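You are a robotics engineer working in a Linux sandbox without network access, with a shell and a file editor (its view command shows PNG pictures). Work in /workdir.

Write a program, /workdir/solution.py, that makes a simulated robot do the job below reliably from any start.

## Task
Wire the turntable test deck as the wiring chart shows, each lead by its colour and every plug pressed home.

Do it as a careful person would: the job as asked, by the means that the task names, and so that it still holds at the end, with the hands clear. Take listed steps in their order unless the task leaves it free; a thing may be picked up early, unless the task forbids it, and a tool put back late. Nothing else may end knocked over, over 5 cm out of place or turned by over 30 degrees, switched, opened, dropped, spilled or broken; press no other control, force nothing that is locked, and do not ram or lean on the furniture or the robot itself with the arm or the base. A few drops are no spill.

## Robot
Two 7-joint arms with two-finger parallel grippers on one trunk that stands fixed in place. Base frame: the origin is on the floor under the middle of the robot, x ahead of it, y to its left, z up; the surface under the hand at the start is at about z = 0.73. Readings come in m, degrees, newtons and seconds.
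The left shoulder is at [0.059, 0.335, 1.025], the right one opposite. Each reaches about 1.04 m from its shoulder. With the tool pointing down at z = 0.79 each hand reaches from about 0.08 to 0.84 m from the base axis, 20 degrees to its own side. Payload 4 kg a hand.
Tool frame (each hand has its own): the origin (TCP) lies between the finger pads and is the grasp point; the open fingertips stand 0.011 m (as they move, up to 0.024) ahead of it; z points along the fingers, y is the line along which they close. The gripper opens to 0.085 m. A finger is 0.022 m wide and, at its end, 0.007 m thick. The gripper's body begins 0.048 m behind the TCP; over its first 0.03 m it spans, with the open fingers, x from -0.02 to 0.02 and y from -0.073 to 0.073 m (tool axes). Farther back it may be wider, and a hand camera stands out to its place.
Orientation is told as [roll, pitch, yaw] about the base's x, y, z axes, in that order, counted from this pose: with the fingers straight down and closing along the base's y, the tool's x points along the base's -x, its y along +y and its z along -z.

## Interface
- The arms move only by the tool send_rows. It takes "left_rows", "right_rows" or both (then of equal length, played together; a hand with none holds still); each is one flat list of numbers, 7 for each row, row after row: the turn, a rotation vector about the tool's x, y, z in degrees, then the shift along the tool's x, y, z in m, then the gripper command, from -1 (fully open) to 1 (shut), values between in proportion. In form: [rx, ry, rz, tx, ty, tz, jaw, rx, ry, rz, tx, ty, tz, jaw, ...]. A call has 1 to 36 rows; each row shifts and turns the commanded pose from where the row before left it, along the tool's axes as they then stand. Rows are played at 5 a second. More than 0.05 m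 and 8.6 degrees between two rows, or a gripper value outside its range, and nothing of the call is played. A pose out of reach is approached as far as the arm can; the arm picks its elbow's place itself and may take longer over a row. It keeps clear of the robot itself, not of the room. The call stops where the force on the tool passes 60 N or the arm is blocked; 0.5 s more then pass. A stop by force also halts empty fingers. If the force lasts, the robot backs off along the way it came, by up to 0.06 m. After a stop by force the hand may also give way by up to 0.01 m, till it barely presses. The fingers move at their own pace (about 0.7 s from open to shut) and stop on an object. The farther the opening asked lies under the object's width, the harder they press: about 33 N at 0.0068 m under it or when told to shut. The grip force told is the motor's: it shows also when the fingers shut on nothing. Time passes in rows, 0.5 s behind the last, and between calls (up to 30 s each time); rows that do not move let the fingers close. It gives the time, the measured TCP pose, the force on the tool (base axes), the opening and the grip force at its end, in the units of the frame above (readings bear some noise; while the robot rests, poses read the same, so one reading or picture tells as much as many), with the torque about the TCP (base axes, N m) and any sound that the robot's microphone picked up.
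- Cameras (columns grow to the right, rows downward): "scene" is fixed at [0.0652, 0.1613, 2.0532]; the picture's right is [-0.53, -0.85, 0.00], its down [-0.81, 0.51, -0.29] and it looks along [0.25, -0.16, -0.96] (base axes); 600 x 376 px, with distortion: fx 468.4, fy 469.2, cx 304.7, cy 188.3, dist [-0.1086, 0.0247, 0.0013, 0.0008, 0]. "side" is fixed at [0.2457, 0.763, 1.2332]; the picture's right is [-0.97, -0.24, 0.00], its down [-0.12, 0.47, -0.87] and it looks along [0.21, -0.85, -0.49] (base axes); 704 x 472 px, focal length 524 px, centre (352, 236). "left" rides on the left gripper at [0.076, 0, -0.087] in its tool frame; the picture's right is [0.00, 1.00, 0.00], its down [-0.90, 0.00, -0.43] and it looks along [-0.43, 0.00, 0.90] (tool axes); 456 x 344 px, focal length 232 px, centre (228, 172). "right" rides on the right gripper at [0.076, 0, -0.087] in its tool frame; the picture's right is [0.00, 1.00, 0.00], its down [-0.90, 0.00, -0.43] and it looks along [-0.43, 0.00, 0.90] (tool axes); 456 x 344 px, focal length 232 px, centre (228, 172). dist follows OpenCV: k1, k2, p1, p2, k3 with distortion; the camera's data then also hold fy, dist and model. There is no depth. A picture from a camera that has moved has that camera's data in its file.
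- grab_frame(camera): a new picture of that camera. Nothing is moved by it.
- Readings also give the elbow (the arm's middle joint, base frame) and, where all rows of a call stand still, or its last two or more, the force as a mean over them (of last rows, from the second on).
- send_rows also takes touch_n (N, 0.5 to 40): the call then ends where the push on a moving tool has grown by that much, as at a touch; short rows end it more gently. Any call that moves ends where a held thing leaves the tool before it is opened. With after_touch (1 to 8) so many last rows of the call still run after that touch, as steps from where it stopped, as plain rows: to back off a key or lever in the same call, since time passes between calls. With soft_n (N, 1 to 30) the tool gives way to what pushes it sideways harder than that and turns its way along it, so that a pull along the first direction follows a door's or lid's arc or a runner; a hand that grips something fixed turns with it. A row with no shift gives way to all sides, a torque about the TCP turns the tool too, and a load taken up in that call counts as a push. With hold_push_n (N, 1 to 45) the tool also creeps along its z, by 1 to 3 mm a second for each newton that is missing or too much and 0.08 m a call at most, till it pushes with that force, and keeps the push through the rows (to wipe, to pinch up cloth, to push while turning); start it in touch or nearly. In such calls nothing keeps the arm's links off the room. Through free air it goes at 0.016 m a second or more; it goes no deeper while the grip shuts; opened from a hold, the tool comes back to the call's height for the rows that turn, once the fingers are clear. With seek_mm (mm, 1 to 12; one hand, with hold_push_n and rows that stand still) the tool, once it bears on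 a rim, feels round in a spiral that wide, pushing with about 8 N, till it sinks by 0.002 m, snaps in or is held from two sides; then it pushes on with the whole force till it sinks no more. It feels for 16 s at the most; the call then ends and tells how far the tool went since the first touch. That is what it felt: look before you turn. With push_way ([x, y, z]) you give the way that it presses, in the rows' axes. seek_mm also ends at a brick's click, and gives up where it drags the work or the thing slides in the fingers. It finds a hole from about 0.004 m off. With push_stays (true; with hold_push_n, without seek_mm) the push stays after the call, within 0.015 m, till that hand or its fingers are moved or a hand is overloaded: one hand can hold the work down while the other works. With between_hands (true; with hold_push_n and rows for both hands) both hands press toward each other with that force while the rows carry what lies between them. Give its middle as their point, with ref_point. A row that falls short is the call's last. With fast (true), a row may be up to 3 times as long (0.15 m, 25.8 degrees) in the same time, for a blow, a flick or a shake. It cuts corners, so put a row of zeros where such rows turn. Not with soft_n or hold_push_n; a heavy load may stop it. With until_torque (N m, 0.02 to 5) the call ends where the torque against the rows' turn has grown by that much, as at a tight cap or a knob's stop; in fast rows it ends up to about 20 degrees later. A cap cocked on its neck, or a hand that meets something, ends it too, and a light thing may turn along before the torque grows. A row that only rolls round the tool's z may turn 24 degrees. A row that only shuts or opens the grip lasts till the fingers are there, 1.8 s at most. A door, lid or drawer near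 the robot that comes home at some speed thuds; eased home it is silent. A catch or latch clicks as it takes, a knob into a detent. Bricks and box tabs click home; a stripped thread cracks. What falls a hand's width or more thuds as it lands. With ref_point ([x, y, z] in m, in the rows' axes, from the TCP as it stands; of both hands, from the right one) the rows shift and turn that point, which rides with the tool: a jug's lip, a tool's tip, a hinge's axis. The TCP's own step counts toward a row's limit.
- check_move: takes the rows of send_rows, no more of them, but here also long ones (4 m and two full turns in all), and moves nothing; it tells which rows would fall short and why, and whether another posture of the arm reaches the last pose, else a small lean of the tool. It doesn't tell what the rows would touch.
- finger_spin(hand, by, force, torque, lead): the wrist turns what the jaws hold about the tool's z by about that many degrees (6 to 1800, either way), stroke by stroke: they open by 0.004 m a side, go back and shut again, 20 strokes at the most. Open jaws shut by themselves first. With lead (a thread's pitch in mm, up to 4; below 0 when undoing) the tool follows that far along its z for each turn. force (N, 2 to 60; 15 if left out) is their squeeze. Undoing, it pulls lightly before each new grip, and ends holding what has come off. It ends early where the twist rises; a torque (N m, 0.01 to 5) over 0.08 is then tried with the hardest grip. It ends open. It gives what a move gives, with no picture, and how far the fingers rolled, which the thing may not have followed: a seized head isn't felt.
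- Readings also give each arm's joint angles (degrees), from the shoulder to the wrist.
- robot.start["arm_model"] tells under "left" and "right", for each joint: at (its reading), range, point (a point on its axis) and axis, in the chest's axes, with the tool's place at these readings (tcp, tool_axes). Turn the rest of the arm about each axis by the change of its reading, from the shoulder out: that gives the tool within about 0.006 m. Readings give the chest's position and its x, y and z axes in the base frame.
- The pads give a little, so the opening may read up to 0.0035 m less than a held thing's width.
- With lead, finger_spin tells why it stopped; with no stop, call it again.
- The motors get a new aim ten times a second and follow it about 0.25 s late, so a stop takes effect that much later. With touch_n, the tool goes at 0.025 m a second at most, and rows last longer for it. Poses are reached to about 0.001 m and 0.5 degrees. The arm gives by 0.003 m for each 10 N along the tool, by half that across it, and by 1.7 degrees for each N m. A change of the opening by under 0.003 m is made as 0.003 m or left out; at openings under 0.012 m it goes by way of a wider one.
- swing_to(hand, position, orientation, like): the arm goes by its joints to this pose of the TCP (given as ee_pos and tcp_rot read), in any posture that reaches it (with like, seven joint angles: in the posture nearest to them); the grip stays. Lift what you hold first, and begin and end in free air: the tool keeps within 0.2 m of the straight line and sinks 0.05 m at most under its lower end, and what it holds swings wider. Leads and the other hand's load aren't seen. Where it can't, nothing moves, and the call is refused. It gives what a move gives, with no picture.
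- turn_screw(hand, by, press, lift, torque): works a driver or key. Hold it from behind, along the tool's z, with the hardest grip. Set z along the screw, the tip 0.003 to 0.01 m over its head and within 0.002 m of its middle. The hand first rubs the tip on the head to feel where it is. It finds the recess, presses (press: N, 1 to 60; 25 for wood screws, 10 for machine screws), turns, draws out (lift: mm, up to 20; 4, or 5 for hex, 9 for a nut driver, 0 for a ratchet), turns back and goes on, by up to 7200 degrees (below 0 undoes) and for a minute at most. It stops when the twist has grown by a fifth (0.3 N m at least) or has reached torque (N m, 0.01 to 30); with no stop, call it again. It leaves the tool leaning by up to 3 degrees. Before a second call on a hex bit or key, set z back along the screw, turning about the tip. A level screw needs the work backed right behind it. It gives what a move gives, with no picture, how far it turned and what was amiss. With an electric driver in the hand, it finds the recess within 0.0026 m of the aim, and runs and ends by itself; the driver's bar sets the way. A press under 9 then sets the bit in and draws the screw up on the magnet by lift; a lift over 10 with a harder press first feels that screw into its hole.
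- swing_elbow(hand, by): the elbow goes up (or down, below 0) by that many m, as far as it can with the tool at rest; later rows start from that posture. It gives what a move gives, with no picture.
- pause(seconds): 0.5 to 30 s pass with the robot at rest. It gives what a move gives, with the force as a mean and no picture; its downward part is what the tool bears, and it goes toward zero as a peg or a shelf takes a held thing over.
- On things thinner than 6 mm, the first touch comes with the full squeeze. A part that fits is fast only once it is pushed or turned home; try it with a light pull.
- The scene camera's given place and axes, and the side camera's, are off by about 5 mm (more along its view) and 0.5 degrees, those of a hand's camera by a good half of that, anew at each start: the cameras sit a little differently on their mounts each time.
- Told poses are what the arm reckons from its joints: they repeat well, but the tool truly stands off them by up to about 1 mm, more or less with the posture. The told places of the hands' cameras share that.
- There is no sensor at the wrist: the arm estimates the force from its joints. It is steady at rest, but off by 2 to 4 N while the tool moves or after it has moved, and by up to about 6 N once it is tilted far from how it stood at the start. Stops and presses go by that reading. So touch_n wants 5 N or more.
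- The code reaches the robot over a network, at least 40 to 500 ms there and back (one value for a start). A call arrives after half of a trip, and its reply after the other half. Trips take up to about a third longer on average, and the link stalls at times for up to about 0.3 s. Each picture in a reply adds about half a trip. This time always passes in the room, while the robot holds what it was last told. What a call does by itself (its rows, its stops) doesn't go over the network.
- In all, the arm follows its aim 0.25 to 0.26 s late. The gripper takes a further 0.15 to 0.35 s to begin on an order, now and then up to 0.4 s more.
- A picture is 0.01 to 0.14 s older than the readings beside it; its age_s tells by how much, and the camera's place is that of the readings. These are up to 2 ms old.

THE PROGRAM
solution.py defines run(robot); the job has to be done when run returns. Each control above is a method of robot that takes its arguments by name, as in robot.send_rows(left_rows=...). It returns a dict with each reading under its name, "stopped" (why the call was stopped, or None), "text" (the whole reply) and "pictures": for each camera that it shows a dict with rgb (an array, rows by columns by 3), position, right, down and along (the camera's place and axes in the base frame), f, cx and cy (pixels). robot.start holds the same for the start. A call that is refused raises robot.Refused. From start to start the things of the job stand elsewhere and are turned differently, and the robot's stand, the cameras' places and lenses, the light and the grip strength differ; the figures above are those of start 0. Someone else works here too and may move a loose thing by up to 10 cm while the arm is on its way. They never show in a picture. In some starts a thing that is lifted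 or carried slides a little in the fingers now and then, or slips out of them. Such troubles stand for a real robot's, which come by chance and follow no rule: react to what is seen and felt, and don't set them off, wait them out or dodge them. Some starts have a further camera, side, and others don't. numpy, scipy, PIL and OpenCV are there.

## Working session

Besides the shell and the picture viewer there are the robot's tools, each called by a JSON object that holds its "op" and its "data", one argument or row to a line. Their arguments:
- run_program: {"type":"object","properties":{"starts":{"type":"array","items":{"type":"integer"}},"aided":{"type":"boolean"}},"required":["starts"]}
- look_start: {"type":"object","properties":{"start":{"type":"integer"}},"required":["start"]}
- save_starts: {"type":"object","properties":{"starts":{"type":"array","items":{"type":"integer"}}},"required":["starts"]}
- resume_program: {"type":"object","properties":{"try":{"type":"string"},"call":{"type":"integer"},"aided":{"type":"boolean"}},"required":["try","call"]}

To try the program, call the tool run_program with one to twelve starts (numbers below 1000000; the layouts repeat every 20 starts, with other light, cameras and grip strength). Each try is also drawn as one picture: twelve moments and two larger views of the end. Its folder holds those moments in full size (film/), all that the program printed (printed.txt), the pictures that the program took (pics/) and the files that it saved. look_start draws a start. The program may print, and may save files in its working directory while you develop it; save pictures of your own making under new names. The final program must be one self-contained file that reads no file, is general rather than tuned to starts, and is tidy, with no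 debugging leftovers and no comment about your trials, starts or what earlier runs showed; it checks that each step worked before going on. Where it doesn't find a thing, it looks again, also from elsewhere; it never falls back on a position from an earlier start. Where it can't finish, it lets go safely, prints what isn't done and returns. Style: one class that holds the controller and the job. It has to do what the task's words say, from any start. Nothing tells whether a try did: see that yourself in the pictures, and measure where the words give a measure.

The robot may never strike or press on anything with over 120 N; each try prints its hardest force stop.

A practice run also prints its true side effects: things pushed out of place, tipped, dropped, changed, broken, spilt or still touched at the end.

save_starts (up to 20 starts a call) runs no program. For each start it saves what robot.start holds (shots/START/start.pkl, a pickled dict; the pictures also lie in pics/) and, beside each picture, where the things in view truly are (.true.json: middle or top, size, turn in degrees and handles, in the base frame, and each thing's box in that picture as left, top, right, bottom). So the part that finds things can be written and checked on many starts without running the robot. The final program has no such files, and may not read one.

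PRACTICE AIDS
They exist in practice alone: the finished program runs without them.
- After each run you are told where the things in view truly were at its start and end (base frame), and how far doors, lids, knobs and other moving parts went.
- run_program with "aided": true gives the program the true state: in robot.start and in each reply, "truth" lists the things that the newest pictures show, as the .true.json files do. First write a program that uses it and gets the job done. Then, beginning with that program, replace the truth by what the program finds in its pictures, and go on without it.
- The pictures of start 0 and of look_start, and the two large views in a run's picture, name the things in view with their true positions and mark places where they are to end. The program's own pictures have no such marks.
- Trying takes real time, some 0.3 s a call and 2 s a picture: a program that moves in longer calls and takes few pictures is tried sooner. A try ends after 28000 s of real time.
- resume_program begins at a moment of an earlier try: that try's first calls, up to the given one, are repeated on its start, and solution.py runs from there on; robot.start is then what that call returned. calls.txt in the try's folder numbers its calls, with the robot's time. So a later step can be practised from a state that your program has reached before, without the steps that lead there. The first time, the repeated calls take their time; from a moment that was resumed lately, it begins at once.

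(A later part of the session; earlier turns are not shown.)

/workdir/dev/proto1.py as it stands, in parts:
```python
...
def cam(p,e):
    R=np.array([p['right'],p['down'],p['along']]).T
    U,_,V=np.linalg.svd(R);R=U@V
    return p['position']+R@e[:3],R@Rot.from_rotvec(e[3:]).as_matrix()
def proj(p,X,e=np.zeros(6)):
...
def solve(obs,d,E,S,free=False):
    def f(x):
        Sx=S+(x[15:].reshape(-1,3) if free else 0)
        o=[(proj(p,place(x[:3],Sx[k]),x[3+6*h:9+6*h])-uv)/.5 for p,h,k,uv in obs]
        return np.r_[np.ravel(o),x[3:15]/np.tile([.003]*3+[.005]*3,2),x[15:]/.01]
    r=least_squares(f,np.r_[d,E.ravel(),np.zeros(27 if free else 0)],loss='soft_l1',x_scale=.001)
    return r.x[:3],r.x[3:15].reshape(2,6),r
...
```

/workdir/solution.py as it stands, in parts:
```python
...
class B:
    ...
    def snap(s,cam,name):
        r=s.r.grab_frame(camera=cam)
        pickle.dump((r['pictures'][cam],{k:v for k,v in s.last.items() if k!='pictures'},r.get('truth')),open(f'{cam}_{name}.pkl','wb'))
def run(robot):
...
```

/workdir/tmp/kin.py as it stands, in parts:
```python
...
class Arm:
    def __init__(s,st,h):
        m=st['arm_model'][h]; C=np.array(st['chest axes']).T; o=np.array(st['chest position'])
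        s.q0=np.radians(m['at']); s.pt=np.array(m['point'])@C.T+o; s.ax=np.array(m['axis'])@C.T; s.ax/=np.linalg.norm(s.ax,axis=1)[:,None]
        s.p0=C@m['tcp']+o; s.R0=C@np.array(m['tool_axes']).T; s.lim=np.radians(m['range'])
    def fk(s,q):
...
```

```bash
cd /workdir; cat > dev/core.py <<'E'
"""Wires the turntable test deck as its chart shows.

A pose is (x, y, z, pitch, yaw) in metres and degrees; the fingers always close along a level line.
A plug is (x, y, z, dip, yaw) of its body's middle: at dip 0 and yaw 0 its pin points at the robot,
at dip 90 it points down.  The slant of a grip is the angle between the fingers and the plug.
"""
from types import SimpleNamespace

import cv2
import numpy as np
from scipy.optimize import least_squares
from scipy.spatial.transform import Rotation

SIDES = {"left": 1, "right": -1}
TOOL_DOWN = np.diag([-1.0, 1.0, -1.0])
CAMERA = np.array([0.076, 0.0, -0.087])
FINGER_HEEL = np.array([-0.011, 0.0, 0.024])
WIDE = 0.085
READY_JOINTS = [-50.0, 17.0, -62.0, 105.0, 16.0, 70.0, 150.0]

TABLE = 0.730
TRAVEL = 0.97
DECK_TOP = 0.742
DECK_HALF = (0.090, 0.1475)
SOCKET_TOP = 0.758
SOCKETS = {"L": (-0.045, 0.115), "N": (-0.045, 0.075), "B": (-0.045, -0.015),
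           "A": (-0.045, -0.115), "IN": (0.045, 0.118), "OUT": (0.045, 0.046),
           "COM": (0.0277, -0.035), "NO": (0.0277, -0.075), "NC": (0.0277, -0.115)}
ROUND_PARTS = [(-0.045, -0.065, 0.025, 0.760), (-0.034, -0.065, 0.004, 0.771), (0.045, 0.082, 0.011, 0.766)]
SQUARE_PARTS = [(-0.045, 0.095, 0.010, 0.010, 0.754), (0.070, -0.075, 0.018, 0.008, 0.760)]
CHART_HALF_WIDTH, CHART_DEPTH, CHART_HEIGHT, CHART_RUN = 0.21, 0.193, 0.265, 0.16

BODY, THICK, PIN = 0.026, 0.012, 0.010
LEASH = 0.17

MAP_CORNER, MAP_CELL, MAP_SHAPE = np.array([0.10, -0.75]), 0.002, (450, 750)


class Trouble(Exception):
    """A step did not work; the job looks again and goes on from what it sees."""


class DeckWiring:
    def __init__(self, robot):
        self.robot = robot
        self.reading = robot.start
        self.arms = {hand: self.arm_model(hand) for hand in SIDES}
        self.aim, self.pose = {}, {}
        for hand in SIDES:
            self.resume(hand, 0.0)
        self.jaw = dict.fromkeys(SIDES, -1.0)
        self.mount = {hand: np.zeros(6) for hand in SIDES}
        self.deck = self.chart = self.floor = None
        self.wiring = {}
        self.seated = {}
        self.lying = {}
        self.cells = np.moveaxis(np.indices(MAP_SHAPE), 0, -1) * MAP_CELL + MAP_CORNER
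        self.hull = self.hand_hull()

    # ---- geometry

    @staticmethod
    def turn(pose):
        """The tool's axes at a pose."""
        cp, cy = np.cos(np.radians(pose[3:5]))
        sp, sy = np.sin(np.radians(pose[3:5]))
        return np.array([[-cy * cp, -sy, -cy * sp], [-sy * cp, cy, -sy * sp], [sp, 0.0, -cp]])

    @staticmethod
    def placed(frame, points):
        """Points given in a level frame (x, y, yaw in radians), in the base frame."""
        c, s = np.cos(frame[2]), np.sin(frame[2])
        return np.asarray(points) @ np.array([[c, s, 0], [-s, c, 0], [0, 0, 1]]) + [frame[0], frame[1], 0]

    @staticmethod
    def raised(pose, by):
        return pose + np.array([0, 0, by, 0, 0])

    @staticmethod
    def steps(start, ways, stride, swing):
        """The poses along straight legs through the given ones."""
        poses = []
        for way in ways:
            leg = way - start
            count = int(np.ceil(max(np.linalg.norm(leg[:3]) / stride, np.hypot(*leg[3:]) / swing, 1e-6)))
            poses += [start + leg * (i + 1) / count for i in range(count)]
            start = way
        return poses

    def socket(self, name):
        return self.placed(self.deck, [*SOCKETS[name], SOCKET_TOP])

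    def pointing(self, plug):
        return self.turn(plug * [1, 1, 1, -1, 1])[:, 0]

    @staticmethod
    def nominal_hold(slant):
        """Where a plug's middle sits in the tool: the fingers end short of its front and underside."""
        s, c = np.sin(np.radians(slant)), np.cos(np.radians(slant))
        middle = FINGER_HEEL + 0.005 * np.array([c, 0, -s]) + (0.022 * s + 0.0025 - BODY / 2) * np.array([s, 0, c])
        return SimpleNamespace(slant=slant, middle=middle)

    def holding(self, plug, hold):
        """The tool's pose that puts a held plug at the given place."""
        pose = np.array([0, 0, 0, 90 - hold.slant - plug[3], plug[4]])
        pose[:3] = plug[:3] - self.turn(pose) @ hold.middle
        return pose

    def upright(self, name, yaw, lift=0.0):
        """A plug standing in a socket, or that far over its seat."""
        return np.array([*(self.socket(name) + [0, 0, BODY / 2 + lift]), 90, yaw])

    # ---- room and clearance

    @staticmethod
    def hand_hull():
        """Points on one finger (from its inner face), and on the rest of the hand."""
        def block(x, y, z, pitch):
            axes = [np.linspace(a, b, int(np.ceil(abs(b - a) / pitch)) + 1) for a, b in (x, y, z)]
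            grid = np.stack(np.meshgrid(*axes, indexing="ij"), -1)
            skin = np.ones(grid.shape[:3], bool)
            skin[1:-1, 1:-1, 1:-1] = False
            return grid[skin] / 1000

        def tube(radius, first, last):
            angle, z = np.meshgrid(np.radians(np.arange(0, 360, 20)), np.arange(first, last - 1, -15))
            return np.stack([radius * np.cos(angle), radius * np.sin(angle), z], -1).reshape(-1, 3) / 1000

        finger = np.vstack([block((-11, 11), (0, 7), (-14, 24), 4), block((-8, 8), (7, 15), (-14, 16), 5),
                            block((-14, 14), (0, 33), (-30, -12), 7)])
        body = np.vstack([block((-20, 20), (-70, 70), (-78, -48), 10), block((-57, -33), (-19, 19), (-108, -82), 8),
                          block((66, 96), (-15, 15), (-113, -84), 8), block((37, 78), (-47, 47), (-152, -127), 12),
                          tube(38, -78, -255), tube(55, -260, -365)])
        return finger, body

    def height_map(self, but=None):
        """Heights of all that is rigid, without the lying plug that is to be taken."""
        heights = np.full(MAP_SHAPE, TABLE, np.float32)

        def local(frame):
            c, s = np.cos(frame[2]), np.sin(frame[2])
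            offset = self.cells - frame[:2]
            return offset @ [c, s], offset @ [-s, c]

        def rise(where, top):
            np.maximum(heights, np.where(where, top, 0), out=heights)

        if self.deck is not None:
            x, y = local(self.deck)
            sockets = [(*at, 0.010, 0.010, SOCKET_TOP) for at in SOCKETS.values()]
            for px, py, hx, hy, top in [(0, 0, *DECK_HALF, DECK_TOP)] + SQUARE_PARTS + sockets:
                rise((abs(x - px) < hx + 0.002) & (abs(y - py) < hy + 0.002), top)
            for px, py, radius, top in ROUND_PARTS:
                rise(np.hypot(x - px, y - py) < radius + 0.002, top)
            for name in self.seated:
                rise(np.hypot(x - SOCKETS[name][0], y - SOCKETS[name][1]) < 0.010, SOCKET_TOP + BODY + 0.025)
        if self.chart is not None:
            x, y = local(self.chart)
            rise((x > -0.015) & (x < CHART_DEPTH + 0.015) & (abs(y) < CHART_HALF_WIDTH + 0.015),
                 TABLE + np.minimum((x + 0.02) / CHART_RUN, 1.04) * CHART_HEIGHT)
        for plugs in self.lying.values():
            for plug in plugs:
                if but is None or np.linalg.norm(plug[:3] - but[:3]) > 0.010:
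                    x, y = local([plug[0], plug[1], np.radians(plug[4])])
                    rise((abs(x) < 0.020) & (abs(y) < 0.0075), plug[2] + THICK / 2)
        return SimpleNamespace(near=heights, wide=cv2.dilate(heights, np.ones((5, 5), np.uint8)))

    @staticmethod
    def cell_values(grid, points):
        index = np.rint((points[..., :2] - MAP_CORNER) / MAP_CELL).astype(int)
        return grid[np.clip(index[..., 0], 0, MAP_SHAPE[0] - 1), np.clip(index[..., 1], 0, MAP_SHAPE[1] - 1)]

    def hand_points(self, pose, gap):
        finger = self.hull[0] + [0, gap / 2, 0]
        axes = self.turn(pose)
        return np.vstack([finger, finger * [1, -1, 1]]) @ axes.T + pose[:3], self.hull[1] @ axes.T + pose[:3]

    def is_clear(self, room, pose, gap):
        fingers, body = self.hand_points(pose, gap)
        return bool(np.min(fingers[:, 2] - self.cell_values(room.near, fingers)) > -0.0005
                    and np.min(body[:, 2] - self.cell_values(room.wide, body)) > 0.004)

    def brushing(self, pose, gap):
        """How much of the hand is among the cords that rise from the seated plugs."""
        points = np.vstack(self.hand_points(pose, gap))
        cost = 0.0
        for name in self.seated:
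            offset = points - self.socket(name)
            cost += np.sum(np.exp(-(np.hypot(offset[:, 0], offset[:, 1]) / 0.035) ** 2) * (offset[:, 2] < 0.11))
        return cost / 30

    # ---- arm model

    def arm_model(self, hand):
        start = self.robot.start
        model = start["arm_model"][hand]
        chest, origin = np.array(start["chest axes"]).T, np.array(start["chest position"])
        axes = np.array(model["axis"]) @ chest.T
        return SimpleNamespace(zero=np.radians(model["at"]), points=np.array(model["point"]) @ chest.T + origin,
                               axes=axes / np.linalg.norm(axes, axis=1, keepdims=True),
                               tcp=chest @ model["tcp"] + origin, tool=chest @ np.array(model["tool_axes"]).T,
                               limits=np.radians(model["range"]).T + np.radians([[2], [-2]]))

    def joints(self, hand):
        return np.radians(self.reading[f"{hand}_joint angles"])

    def chain(self, hand, joints):
        """The tool's place and axes, and the joints' places and axes."""
        arm = self.arms[hand]
        turn, shift = np.eye(3), np.zeros(3)
        points, axes = np.empty((7, 3)), np.empty((7, 3))
        for i, angle in enumerate(joints - arm.zero):
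            points[i], axes[i] = turn @ arm.points[i] + shift, turn @ arm.axes[i]
            turn = turn @ cv2.Rodrigues(arm.axes[i] * angle)[0]
            shift = points[i] - turn @ arm.points[i]
        return turn @ arm.tcp + shift, turn @ arm.tool, points, axes

    def rehearse(self, hand, joints, start, ways, room, gap):
        """Follows a path with the arm's model; gives the last joint angles and the strain, or None."""
        low, high = self.arms[hand].limits
        strain = 0.0
        for pose in self.steps(start, ways, 0.04, 10):
            if not self.is_clear(room, pose, gap):
                return None
            wanted = self.turn(pose)
            for _ in range(6):
                tcp, tool, points, axes = self.chain(hand, joints)
                miss = np.r_[pose[:3] - tcp, cv2.Rodrigues(wanted @ tool.T)[0].ravel()]
                if np.abs(miss).max() < 0.002:
                    break
                jacobian = np.vstack([np.cross(axes, tcp - points).T, axes.T])
                free = np.ones(7)
                for _ in range(2):
                    usable = jacobian * free
                    change = usable.T @ np.linalg.solve(usable @ usable.T + 1e-5 * np.eye(6), miss)
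                    free[((joints >= high) & (change > 0)) | ((joints <= low) & (change < 0))] = 0
                joints = np.clip(joints + change / max(1, np.abs(change).max() / 0.4), low, high)
            else:
                return None
            elbow = points[3]
            forearm = np.linspace(elbow, points[5], 8)
            from_mast = min(np.hypot(*point[:2]) for point in forearm)
            if elbow[2] < 1.08 or from_mast < 0.11 or np.min(forearm[:, 2] - self.cell_values(room.wide, forearm)) < 0.08:
                return None
            margin = np.degrees(np.minimum(joints - low, high - joints).min())
            strain = max(strain, max(0, 1 - margin / 8) + max(0, 1.2 - elbow[2]) * 10 + max(0, 0.17 - from_mast) * 20
                         + max(0, 1 - abs(np.degrees(joints[5])) / 15) + max(0, 1 - np.degrees(joints[3]) / 30) * 3)
        return joints, strain

    # ---- motion

    def measured(self, hand):
        turn = Rotation.from_euler("xyz", self.reading[f"{hand}_tcp_rot"], degrees=True).as_matrix()
        return np.array(self.reading[f"{hand}_ee_pos"]), turn @ TOOL_DOWN

    def resume(self, hand, near_yaw):
        """Takes the measured pose as the commanded one."""
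        place, axes = self.aim[hand] = self.measured(hand)
        yaw = np.degrees(np.arctan2(-axes[0, 1], axes[1, 1]))
        self.pose[hand] = np.array([*place, np.degrees(np.arctan2(axes[2, 0], -axes[2, 2])),
                                    near_yaw + (yaw - near_yaw + 180) % 360 - 180])

    def send(self, hand, rows, **options):
        self.reading = self.robot.send_rows(**{f"{hand}_rows": [float(v) for row in rows for v in row]}, **options)
        if self.reading["stopped"]:
            self.resume(hand, self.pose[hand][4])
        return not self.reading["stopped"]

    def rows_through(self, aim, poses, jaw):
        rows = []
        for pose in poses:
            axes = self.turn(pose)
            rows.append([*np.degrees(cv2.Rodrigues(aim[1].T @ axes)[0].ravel()), *aim[1].T @ (pose[:3] - aim[0]), jaw])
            aim = pose[:3], axes
        return rows

    def move(self, hand, *ways, stride=0.04, swing=7.5, **options):
        """Goes through the poses; tells whether it got to the last one without a stop."""
        poses = self.steps(self.pose[hand], ways, stride, swing) + [ways[-1]]
        for first in range(0, len(poses), 36):
            part = poses[first:first + 36]
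            rows = self.rows_through(self.aim[hand], part, self.jaw[hand])
            self.aim[hand], self.pose[hand] = (part[-1][:3], self.turn(part[-1])), part[-1]
            if not self.send(hand, rows, **options):
                return False
        return True

    def go(self, hand, *ways, **options):
        """A move that has to arrive."""
        if not self.move(hand, *ways, **options):
            raise Trouble(f"the {hand} hand was stopped: {self.reading['stopped']}")
        place, axes = self.measured(hand)
        if np.linalg.norm(place - ways[-1][:3]) > 0.006 or np.abs(axes - self.turn(ways[-1])).max() > 0.05:
            raise Trouble(f"the {hand} hand fell short")

    def in_reach(self, hand, ways):
        """Asks the robot whether it would follow a path from where the hand is."""
        rows = self.rows_through(self.aim[hand], self.steps(self.pose[hand], ways, 0.25, 20), self.jaw[hand])
        try:
            reply = self.robot.check_move(**{f"{hand}_rows": [float(v) for row in rows[:36] for v in row]})
        except self.robot.Refused:
            return False
        return "fall short" not in reply["text"]

    def set_jaw(self, hand, gap):
        self.jaw[hand] = 1 - 2 * gap / WIDE
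        self.send(hand, [[0] * 6 + [self.jaw[hand]]] * 3)
        return self.reading[f"{hand}_finger_gap"]

    def overhead(self, start, goal):
        """A way from one pose to another over all that stands on the deck."""
        if np.linalg.norm(goal[:2] - start[:2]) < 0.03 and abs(goal[4] - start[4]) < 15:
            return [goal]
        level = max(0.90, min(start[2], goal[2]))
        return [self.raised(start, max(0, level - start[2])), self.raised(goal, max(0, level - goal[2])), goal]

    def ready_pose(self, hand):
        return np.array([0.36, 0.36 * SIDES[hand], 1.02, 0, 0])

    def park(self, hand):
        """Lifts a hand to its side of the bench and gives the arm its usual posture back."""
        ready = self.ready_pose(hand)
        if np.abs(self.pose[hand] - ready).max() < 1e-6:
            return
        self.jaw[hand] = -1.0
        self.move(hand, self.raised(self.pose[hand], max(0, TRAVEL - self.pose[hand][2])), ready)
        if np.abs(np.degrees(self.joints(hand)) - READY_JOINTS).max() > 25:
            try:
                self.reading = self.robot.swing_to(hand=hand, position=list(ready[:3]), orientation=[0, 0, 0],
                                                   like=READY_JOINTS)
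                self.resume(hand, 0.0)
                self.move(hand, ready)
            except self.robot.Refused:
                pass

    def take_turn(self, hand):
        for other in SIDES:
            if other != hand:
                self.park(other)

    def start_of(self, hand):
        return self.joints(hand), self.pose[hand]

    # ---- pictures

    def look(self, hand):
        picture = self.robot.grab_frame(camera=hand)["pictures"][hand]
        u, _, v = np.linalg.svd(np.array([picture["right"], picture["down"], picture["along"]]).T)
        return SimpleNamespace(hand=hand, rgb=np.asarray(picture["rgb"], np.float32), axes=u @ v,
                               place=np.array(picture["position"]), f=picture["f"],
                               centre=np.array([picture["cx"], picture["cy"]]) - 0.5)

    def viewpoint(self, target, pitch, yaw, distance):
        """The pose that shows a point in the part of the picture that the fingers leave free."""
        pose = np.array([0, 0, 0, pitch, yaw], float)
        pose[:3] = target - self.turn(pose) @ (CAMERA + distance * np.array([-0.2, 0, 0.98]))
        return pose

    def project(self, view, points, mount=None):
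        mount = self.mount[view.hand] if mount is None else mount
        seen = ((points - view.place) @ view.axes - mount[:3]) @ cv2.Rodrigues(mount[3:])[0]
        return seen[..., :2] / np.maximum(seen[..., 2:], 0.01) * view.f + view.centre

    @staticmethod
    def sample(image, pixels, outside=0.0):
        flat = pixels.astype(np.float32).reshape(-1, pixels.shape[-2], 2)
        return cv2.remap(image, flat, None, cv2.INTER_LINEAR, borderValue=outside).reshape(pixels.shape[:-1])

    def best_frame(self, evidence, xs, ys, yaws):
        """The level frame in which a thing's marks (view, image, points, weights) fit best."""
        grid = np.stack(np.meshgrid(xs, ys, [0.0], indexing="ij"), -1).reshape(-1, 1, 3)
        best, frame = -np.inf, None
        for yaw in np.radians(yaws):
            score = sum(self.sample(image, self.project(view, grid + self.placed((0, 0, yaw), points))) @ weights
                        for view, image, points, weights in evidence)
            score = cv2.GaussianBlur(score.reshape(len(xs), len(ys)), (0, 0), 1.0).ravel()
            if score.max() > best:
                best, frame = score.max(), np.array([*grid[score.argmax(), 0, :2], yaw])
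        return frame, best

    # ---- the deck

    def find_deck(self, views):
        points, weights = [], []
        for offset, weight in ((-0.006, 1), (0.006, -1)):
            a, b = DECK_HALF[0] + offset, DECK_HALF[1] + offset
            for t in np.linspace(-0.9, 0.9, 8):
                points += [(x, y, DECK_TOP) for x, y in ((a, t * b), (-a, t * b), (t * a, b), (t * a, -b))]
                weights += [weight / 64] * 4
        evidence = []
        for view in views:
            logs = np.log(cv2.GaussianBlur(view.rgb, (0, 0), 1) + 6)
            blueness = logs[..., 2] - logs[..., 0]
            table = np.median(blueness[:200][blueness[:200] > 0.15])
            grey = np.clip((table - blueness) / 0.25, 0, 1) * 2 - 1
            grey[205:] = 0
            evidence.append((view, grey, points, np.array(weights)))
        return self.best_frame(evidence, np.arange(0.33, 0.67, 0.003), np.arange(-0.25, 0.25, 0.003), range(-15, 16, 3))

    def find_hole(self, view, name, radius):
        """The pixel of a socket's hole, if it shows within the radius of where it is expected."""
        x, y = np.mgrid[-60:61, -60:61] * 0.00025
        pixels = self.project(view, self.socket(name) + np.stack([x, y, 0 * x], -1))
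        if not (8 < pixels[60, 60, 0] < view.rgb.shape[1] - 8 and 8 < pixels[60, 60, 1] < 195):
            return None
        distance = np.hypot(x, y).astype(np.float32)
        disc = np.clip(distance[32:-32, 32:-32] * 1000 - 2.5, 0, 1)
        match = cv2.matchTemplate(self.sample(view.rgb.mean(2), pixels), disc, cv2.TM_CCOEFF_NORMED)
        match[distance[28:-28, 28:-28] > radius] = 0
        i, j = np.unravel_index(match.argmax(), match.shape)
        return pixels[i + 28, j + 28] if match[i, j] > 0.8 else None

    def calibrate(self, views):
        """Fits the deck's place and the cameras' seats on their mounts to the sockets' holes."""
        doubt = np.tile(np.repeat([0.003, 0.005], 3), 2)
        for radius in (0.008, 0.003):
            sights = [(view, name, self.find_hole(view, name, radius)) for view in views for name in SOCKETS]
            sights = [sight for sight in sights if sight[2] is not None]
            if min(sum(view.hand == hand for view, _, _ in sights) for hand in SIDES) < 12:
                return False

            def misfit(x):
                mounts = dict(zip(SIDES, x[3:].reshape(2, 6)))
                errors = [self.project(view, self.placed(x, [*SOCKETS[name], SOCKET_TOP]), mounts[view.hand]) - pixel
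                          for view, name, pixel in sights]
                return np.r_[np.ravel(errors) / 0.5, x[3:] / doubt]

            fit = least_squares(misfit, np.concatenate([self.deck, *self.mount.values()]), loss="soft_l1", x_scale=0.001)
            self.deck, self.mount = fit.x[:3], dict(zip(SIDES, fit.x[3:].reshape(2, 6)))
        return np.median(np.abs(fit.fun)) < 2

    def study_deck(self):
        views = []
        for hand, side in SIDES.items():
            self.go(hand, np.array([0.47, 0.2 * side, 1.04, 20, 0]))
            views.append(self.look(hand))
        self.deck, score = self.find_deck(views)
        if score < 0.4:
            raise Trouble("the deck was not found")
        middle = self.placed(self.deck, [0, 0, SOCKET_TOP])
        views = []
        for hand, side in SIDES.items():
            self.take_turn(hand)
            for pitch, yaw, distance in ((10, 0, 0.24), (-10, 70, 0.24), (-5, 140, 0.26), (-25, 10, 0.23)):
                self.go(hand, self.viewpoint(middle, pitch, yaw * side, distance))
                views.append(self.look(hand))
        if not self.calibrate(views):
            raise Trouble("the sockets were not found")

    # ---- planning

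    def insertions(self, room, name, hold):
        """The tool's yaws at which a held plug can be pressed into a socket, each with its cost."""
        options = []
        for yaw in range(-180, 180, 15):
            pose = self.holding(self.upright(name, yaw), hold)
            if self.is_clear(room, self.raised(pose, 0.001), 0.022) and self.is_clear(room, self.withdrawn(pose), 0.022):
                options.append((self.brushing(pose, 0.022) + abs(yaw) / 180, yaw))
        return options

    def withdrawn(self, pose, by=0.04):
        return pose - by * np.r_[self.turn(pose)[:, 2], 0, 0]

    def hovering(self, grip):
        return self.raised(self.withdrawn(grip, 0.025), 0.025)

    def landing_way(self, name):
        """The direction from a socket in which the lead's other plug is best laid down."""
        room = self.height_map()
        options = []
        for yaw in range(-120, 121, 10):
            away = self.pointing(np.array([0, 0, 0, 0, yaw]))
            spot = self.socket(name) + away * LEASH
            around = spot + np.stack([*np.mgrid[-4:5, -4:5] * 0.012, np.zeros((9, 9))], -1)
            line = self.socket(name) + np.outer(np.linspace(0.02, LEASH, 30), away)
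            cost = 8 * np.mean(self.cell_values(room.near, around) > TABLE + 0.001) + abs(yaw) / 180
            cost += 8 * np.mean(around[..., 0] < self.deck[0] - 0.225)
            cost += 3 * np.mean(self.cell_values(room.wide, line) > DECK_TOP + 0.005)
            cost += sum(2 * np.exp(-np.min(np.linalg.norm(line - self.socket(other), axis=1)) ** 2 / 0.04 ** 2)
                        for other in self.seated)
            lying = np.array([spot[0], spot[1], TABLE + THICK / 2, 0, yaw])
            cost += 0 if self.is_clear(room, self.holding(lying, self.nominal_hold(50)), 0.026) else 1
            options.append((cost, yaw))
        return self.pointing(np.array([0, 0, 0, 0, min(options)[1]]))

    def carrying(self, plug, name, yaw, hold, landing):
        """The way of a plug from where it was taken to just over its socket."""
        over = self.upright(name, yaw, PIN + 0.05)
        if landing is None:
            lifted = self.raised(plug, 0.05)
            half = (lifted + over) / 2
            half[2] = max(lifted[2], over[2]) + 0.01
            plugs = [lifted, half, over]
        else:
            hanging = self.upright(name, yaw, 0.19) + np.r_[landing * (LEASH - 0.02), 0, 0]
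            lifted = np.array([*plug[:2], hanging[2] + 0.03, plug[3], plug[4]])
            plugs = [lifted, hanging, self.raised(hanging, -0.06), over]
        return [self.holding(at, hold) for at in plugs + [self.upright(name, yaw, PIN + 0.004)]]

    def turns_for(self, hand, yaw):
        """The yaw as this wrist can reach it: the left one turns to the left, the right one to the right."""
        side = SIDES[hand]
        return side * ((side * yaw + 55) % 360 - 55)

    def plan_insertion(self, hand, joints, grip, plug, name, hold, landing, room, tries):
        plans = []
        options = [(cost + abs(self.turns_for(hand, yaw) - plug[4]) / 120, self.turns_for(hand, yaw))
                   for cost, yaw in self.insertions(room, name, hold)]
        for cost, yaw in sorted(options)[:tries]:
            if plans and cost > plans[0][0]:
                break
            outcome = self.rehearse(hand, joints, grip, self.carrying(plug, name, yaw, hold, landing), room, THICK)
            if outcome:
                plans = sorted(plans + [(cost + outcome[1], yaw)])
        return plans

    def plan_grips(self, plug, slants, room):
        """Each grip by which a hand gets to a lying plug."""
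        for slant in slants:
            hold = self.nominal_hold(slant)
            for hand in SIDES:
                turned = np.r_[plug[:4], self.turns_for(hand, plug[4])]
                grip = self.holding(turned, hold)
                gap = next((gap for gap in (0.028, 0.023, 0.018) if self.is_clear(room, grip, gap)), None)
                if gap is None:
                    continue
                joints, start = self.start_of(hand)
                ways = self.overhead(start, self.hovering(grip)) + [self.raised(grip, 0.02), grip]
                outcome = self.rehearse(hand, joints, start, ways, room, gap)
                if outcome:
                    cost = outcome[1] + self.brushing(grip, gap) + (0.028 - gap) * 100
                    yield SimpleNamespace(hand=hand, plug=turned, hold=hold, grip=grip, gap=gap, joints=outcome[0],
                                          cost=cost, yaw=None)

    def plan_direct(self, plug, name, landing):
        """The best grip that takes a lying plug and presses it in without a change of grip."""
        room = self.height_map(plug)
        plans = []
        for plan in self.plan_grips(plug, (45, 52, 58, 39), room):
            options = self.plan_insertion(plan.hand, plan.joints, plan.grip, plan.plug, name, plan.hold, landing, room, 8)
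            if options:
                plan.cost += options[0][0] + abs(plan.hold.slant - 45) / 20
                plan.yaw = options[0][1]
                plans.append(plan)
        return min(plans, key=lambda plan: plan.cost, default=None)

    def plan_staging(self, hand, joints, start, plug, hold, name, partner, landing, room):
        """A place on the bench where a held plug can be laid down and gripped anew for its socket."""
        new_hold = self.nominal_hold(45)
        spots = []
        for x in np.arange(-0.21, 0.05, 0.03):
            for y in np.arange(-0.33, 0.34, 0.03):
                at = self.placed(self.deck, [x, y, TABLE + THICK / 2])
                if partner and not 0.07 < np.linalg.norm((at - self.socket(partner))[:2]) < LEASH - 0.02:
                    continue
                around = at + np.stack([*np.mgrid[-3:4, -3:4] * 0.009, np.zeros((7, 7))], -1)
                if self.cell_values(room.near, around).max() > TABLE + 0.001:
                    continue
                for yaw in range(-50, 300, 20):
                    spot = np.array([*at, 0, yaw * SIDES[hand]])
                    cost = np.linalg.norm(at - plug[:3]) * 5 + abs(spot[4] - plug[4]) / 120 + abs(yaw) / 120
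                    if partner:
                        away = (at - self.socket(partner))[:2]
                        cost += max(0, 0.3 - self.pointing(spot)[:2] @ away / np.linalg.norm(away)) * 4
                    spots.append((cost, spot))
        clear = []
        for cost, spot in sorted(spots, key=lambda option: option[0])[:400]:
            regrip = self.holding(spot, new_hold)
            if self.is_clear(room, regrip, 0.022):
                clear.append((cost + self.brushing(regrip, 0.022), spot))
        for cost, spot in sorted(clear, key=lambda option: option[0])[:25]:
            lifted = np.array([*plug[:2], max(plug[2] + 0.03, 0.79), plug[3], plug[4]])
            ways = [self.holding(at, hold) for at in (lifted, np.r_[spot[:2], lifted[2], spot[3:]], spot)]
            regrip = [self.holding(spot, self.nominal_hold(slant)) for slant in np.linspace(hold.slant, 45, 7)]
            outcome = self.rehearse(hand, joints, start, ways + regrip[1:], room, 0.016)
            if outcome and self.plan_insertion(hand, outcome[0], regrip[-1], spot, name, new_hold, landing, room, 6):
                return SimpleNamespace(cost=cost + outcome[1], spot=spot, ways=ways, regrip=regrip[1:])
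        return None

    def plan_staged(self, plug, name, partner, landing):
        """The best steep grip that brings a lying plug to a better place."""
        room = self.height_map(plug)
        slants = [slant for slant in (90, 75, 60, 45) if 90 - slant - plug[3] > -35]
        for plan in sorted(self.plan_grips(plug, slants, room), key=lambda plan: plan.cost)[:4]:
            if self.plan_staging(plan.hand, plan.joints, plan.grip, plan.plug, plan.hold, name, partner, landing, room):
                return plan
        return None

    # ---- handling

    def check_grip(self, hand):
        gap = self.reading[f"{hand}_finger_gap"]
        if abs(gap - THICK) > 0.0015:
            raise Trouble(f"the fingers are {gap * 1000:.1f} mm apart, so they hold no plug squarely")

    def close_on(self, hand, plug):
        """Shuts the fingers on a plug and tells how it sits in them."""
        self.set_jaw(hand, 0)
        self.check_grip(hand)
        place, axes = self.measured(hand)
        middle, along = axes.T @ (plug[:3] - place), axes.T @ self.pointing(plug)
        return SimpleNamespace(slant=np.degrees(np.arctan2(along[0], along[2])), middle=middle * [1, 0, 1])

    def pick(self, plan, colour):
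        hand = plan.hand
        self.take_turn(hand)
        self.jaw[hand] = 1 - 2 * plan.gap / WIDE
        self.go(hand, *self.overhead(self.pose[hand], self.hovering(plan.grip)))
        plug = self.confirm(hand, colour, plan.plug)
        grip = self.holding(plug, plan.hold)
        self.go(hand, self.raised(grip, 0.02), stride=0.02)
        self.move(hand, grip, stride=0.005, touch_n=8)
        if self.pose[hand][2] > grip[2] + 0.003:
            raise Trouble("the fingers met something over the plug")
        return plug, self.close_on(hand, plug)

    def regrip(self, hand, plug, hold, name, partner, landing, colour):
        """Lays a held plug down and takes it at the slant for inserting, keeping it between the fingers."""
        room = self.height_map()
        plan = self.plan_staging(hand, self.joints(hand), self.pose[hand], plug, hold, name, partner, landing, room)
        if plan is None:
            raise Trouble("no place to lay the plug down")
        self.go(hand, *plan.ways[:-1], self.raised(plan.ways[-1], 0.012), stride=0.02, swing=6)
        self.check_grip(hand)
        self.move(hand, plan.ways[-1], stride=0.004, touch_n=6)
        self.set_jaw(hand, 0.016)
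        self.go(hand, *plan.regrip, stride=0.01, swing=6)
        self.after_regrip(hand, colour, plan.spot)
        return plan.spot, self.close_on(hand, plan.spot)

    def press_home(self, hand, name, yaw, hold):
        """Feels for the hole, presses the plug in and tells whether it went home."""
        along = [float(np.sin(np.radians(hold.slant))), 0.0, float(np.cos(np.radians(hold.slant)))]
        self.send(hand, [[0] * 6 + [1]] * 3, hold_push_n=30, seek_mm=5, push_way=along)
        self.resume(hand, yaw)
        snapped = "snap" in str(self.reading.get("heard"))
        place, axes = self.measured(hand)
        depth = (self.upright(name, yaw)[:3] - place - axes @ hold.middle)[2]
        self.note("press", name, snapped, np.round((self.upright(name, yaw)[:3] - place - axes @ hold.middle) * 1000, 1),
                  self.pose[hand][3] + hold.slant, self.reading["stopped"], self.reading.get("heard"), self.reading.get(f"the {hand} tool went since the first touch"))
        return snapped and depth > -0.004

    def insert(self, hand, plug, hold, name, landing):
        room = self.height_map()
        for _, yaw in self.plan_insertion(hand, self.joints(hand), self.pose[hand], plug, name, hold, landing, room, 12):
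            ways = self.carrying(plug, name, yaw, hold, landing)
            if self.in_reach(hand, ways):
                break
        else:
            raise Trouble("the socket is out of reach")
        self.note("insert", hand, name, yaw, hold)
        for way in ways[:-1]:
            self.go(hand, way, stride=0.025, swing=7)
            self.check_grip(hand)
        self.go(hand, ways[-1], stride=0.012)
        self.check_grip(hand)
        self.moment("over")
        if not self.press_home(hand, name, yaw, hold):
            raise Trouble(f"the plug did not go home in {name}")

    def let_go(self, hand):
        self.set_jaw(hand, 0.022)
        back = self.withdrawn(self.pose[hand])
        self.move(hand, back, self.raised(self.withdrawn(back, 0.03), 0.05), stride=0.015)

    def connect(self, colour, name, partner):
        """Takes a free plug of this colour and presses it into the socket."""
        plugs = self.locate(colour, partner)
        landing = None if partner else self.landing_way(name)
        plans = [plan for plug in plugs if (plan := self.plan_direct(plug, name, landing))]
        if not plans:
            plans = [plan for plug in plugs if (plan := self.plan_staged(plug, name, partner, landing))]
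        if not plans:
            raise Trouble(f"no {colour} plug can be taken")
        plan = min(plans, key=lambda plan: plan.cost)
        self.note("plan", colour, name, plan.hand, np.round(plan.plug, 3), plan.hold.slant, plan.gap, plan.yaw, round(plan.cost, 2), landing)
        try:
            plug, hold = self.pick(plan, colour)
            self.moment("picked")
            self.lying[colour] = []
            if plan.yaw is None:
                plug, hold = self.regrip(plan.hand, plug, hold, name, partner, landing, colour)
                self.moment("regripped")
            self.insert(plan.hand, plug, hold, name, landing)
            self.seated[name] = colour
        finally:
            self.let_go(plan.hand)
            self.park(plan.hand)
            self.moment("left")

    def work(self):
        self.study_deck()
        self.study_chart()
        leads = sorted(self.wiring, key=lambda colour: -sum(SOCKETS[name][0] for name in self.wiring[colour]))
        for colour in leads:
            first, second = sorted(self.wiring[colour], key=lambda name: (-SOCKETS[name][0], -abs(SOCKETS[name][1])))
            for name, partner in ((first, None), (second, first)):
                for attempt in range(3):
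                    try:
                        self.connect(colour, name, partner)
                        break
                    except Trouble as trouble:
                        self.note("TROUBLE", colour, name, trouble)
                        print(f"{colour} lead, socket {name}: {trouble}")
                else:
                    break
        print("seated", self.seated)
E
cat > dev/aid.py <<'E'

import pickle, time
class Dev(DeckWiring):
    n=0
    t0=time.time()
    def note(self,*a):
        with open('log.txt','a') as f: print(f"[{self.reading['clock']:.0f} {time.time()-self.t0:.0f}]",*a,file=f)
    def truth(self): return self.robot.grab_frame(camera='left')['truth']
    def moment(self,tag):
        self.n+=1
        r=self.robot.grab_frame(camera='side' if 'side' in self.robot.start['pictures'] else 'scene')
        p=list(r['pictures'].values())[0]
        cv2.imwrite(f'm{self.n:03d}_{tag}.jpg',np.asarray(p['rgb'])[:,:,::-1])
        if 'truth' in r: self.note('moment',self.n,tag,[(t['name'][:3],t['centre'],t['yaw'],t['tilt']) for t in r['truth'] if t['name']==getattr(self,'cur','')+' plug'])
    def true_plugs(self,T,colour):
        out=[]
        for t in T:
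            if t['name']==colour+' plug':
                p=np.array([*t['centre'],90-t['tilt'],t['yaw']+90.0]); p[4]=(p[4]+180)%360-180
                p[:3]-=0.005*self.pointing(p)
                if not any(np.linalg.norm(p[:3]-self.upright(n,0)[:3])<0.008 for n in self.seated): out.append(p)
        return out
    def study_chart(self):
        t=[t for t in self.robot.start['truth'] if t['name']=='wiring chart'][0]
        yaw=np.radians(t['yaw']+90)
        self.chart=np.array([t['centre'][0]-0.0965*np.cos(yaw),t['centre'][1]-0.0965*np.sin(yaw),yaw])
        self.wiring={'black':('L','IN'),'red':('OUT','COM'),'yellow':('NO','A'),'blue':('N','B')}
        for h in SIDES: self.park(h)
    def save(self,view,tag):
        self.n+=1
        pickle.dump((dict(vars(view),rgb=view.rgb.astype('u1')),dict(mount=self.mount,deck=self.deck,chart=self.chart,seated=dict(self.seated),colour=self.cur,gap=self.reading[view.hand+'_finger_gap'],tool=self.measured(view.hand)),self.truth()),open(f'v{self.n:03d}_{tag}.pkl','wb'))
    def locate(self,colour,partner):
        self.cur=colour
        T=self.truth()
        self.lying={c:self.true_plugs(T,c) for c in self.wiring}
        at=np.mean([p[:3] for p in self.lying[colour]],0)
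        hand='left' if at[1]>0 else 'right'
        self.take_turn(hand)
        for pitch,dy in((15,0.05),(-10,-0.05)):
            v=self.viewpoint(at+[0,dy*SIDES[hand],0],pitch,0,0.24)
            self.go(hand,v); self.save(self.look(hand),'close')
        self.park(hand)
        T=self.truth()
        self.lying={c:self.true_plugs(T,c) for c in self.wiring}
        return self.lying[colour]
    def confirm(self,hand,colour,plug):
        self.save(self.look(hand),'hover')
        p=min(self.true_plugs(self.truth(),colour),key=lambda p:np.linalg.norm(p[:3]-plug[:3]))
        p[4]=plug[4]+(p[4]-plug[4]+180)%360-180
        self.note('confirm',np.round((p-plug)*[1e3,1e3,1e3,1,1],1))
        if np.linalg.norm(p[:3]-plug[:3])>0.015: raise Trouble('moved')
        return p
    def after_regrip(self,hand,colour,spot):
        self.save(self.look(hand),'cage')
        p=min(self.true_plugs(self.truth(),colour),key=lambda p:np.linalg.norm(p[:3]-spot[:3]))
        p[4]=spot[4]+(p[4]-spot[4]+180)%360-180
        self.note('caged',np.round(spot,3),np.round((p-spot)*[1e3,1e3,1e3,1,1],1))
    def press_home(self,hand,name,yaw,hold):
        self.save(self.look(hand),'over')
        return super().press_home(hand,name,yaw,hold)
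def run(robot):
    Dev(robot).work()
E
cat dev/core.py dev/aid.py > solution.py
```

```text
(no output)
```

{"op": "run_program", "data": {
  "starts": [0],
  "aided": true
}}

```text
start 0: the program crashed; ended at 46 s after 26 calls; force stops 0; side effects: none; picture: runs/007_start0/film.png
truly, at the start (base frame, m): black lead middle [0.45, -0.186, 0.733]; black plug middle [0.364, -0.149, 0.736], turned -83.0 degrees; black plug middle [0.369, -0.193, 0.736], turned -83.0 degrees; red lead middle [0.45, 0.271, 0.733]; red plug middle [0.386, 0.34, 0.736], turned -124.0 degrees; red plug middle [0.362, 0.303, 0.736], turned -124.0 degrees; yellow lead middle [0.364, 0.123, 0.733]; yellow plug middle [0.284, 0.111, 0.736], turned -88.0 degrees; yellow plug middle [0.286, 0.067, 0.736], turned -88.0 degrees; blue lead middle [0.546, -0.353, 0.733]; blue plug middle [0.456, -0.325, 0.736], turned -94.0 degrees; blue plug middle [0.454, -0.369, 0.736], turned -94.0 degrees; wiring chart middle [0.711, -0.06, 0.863], turned -95.0 degrees; display lens middle [0.369, -0.45, 0.737], turned -85.0 degrees; scrap tray middle [0.469, 0.515, 0.742], turned -90.0 degrees
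truly, at the end (base frame, m): black lead middle [0.45, -0.186, 0.733]; black plug middle [0.364, -0.149, 0.736], turned -83.0 degrees; black plug middle [0.369, -0.193, 0.736], turned -83.0 degrees; red lead middle [0.45, 0.271, 0.733]; red plug middle [0.386, 0.34, 0.736], turned -124.0 degrees; red plug middle [0.362, 0.303, 0.736], turned -124.0 degrees; yellow lead middle [0.364, 0.123, 0.733]; yellow plug middle [0.284, 0.111, 0.736], turned -88.0 degrees; yellow plug middle [0.286, 0.067, 0.736], turned -88.0 degrees; blue lead middle [0.546, -0.353, 0.733]; blue plug middle [0.456, -0.325, 0.736], turned -94.0 degrees; blue plug middle [0.454, -0.369, 0.736], turned -94.0 degrees; wiring chart middle [0.711, -0.06, 0.863], turned -95.0 degrees; scrap tray middle [0.469, 0.515, 0.742], turned -90.0 degrees; charred hook middle [0.542, 0.662, 0.762], turned -90.0 degrees
Traceback (most recent call last):
  File "solution.py", line 769, in run
    Dev(robot).work()
    ~~~~~~~~~~~~~~~^^
  File "solution.py", line 692, in work
    self.study_deck()
    ~~~~~~~~~~~~~~~^^
  File "solution.py", line 448, in study_deck
    raise Trouble("the sockets were not found")
<run_path>.Trouble: the sockets were not found
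```

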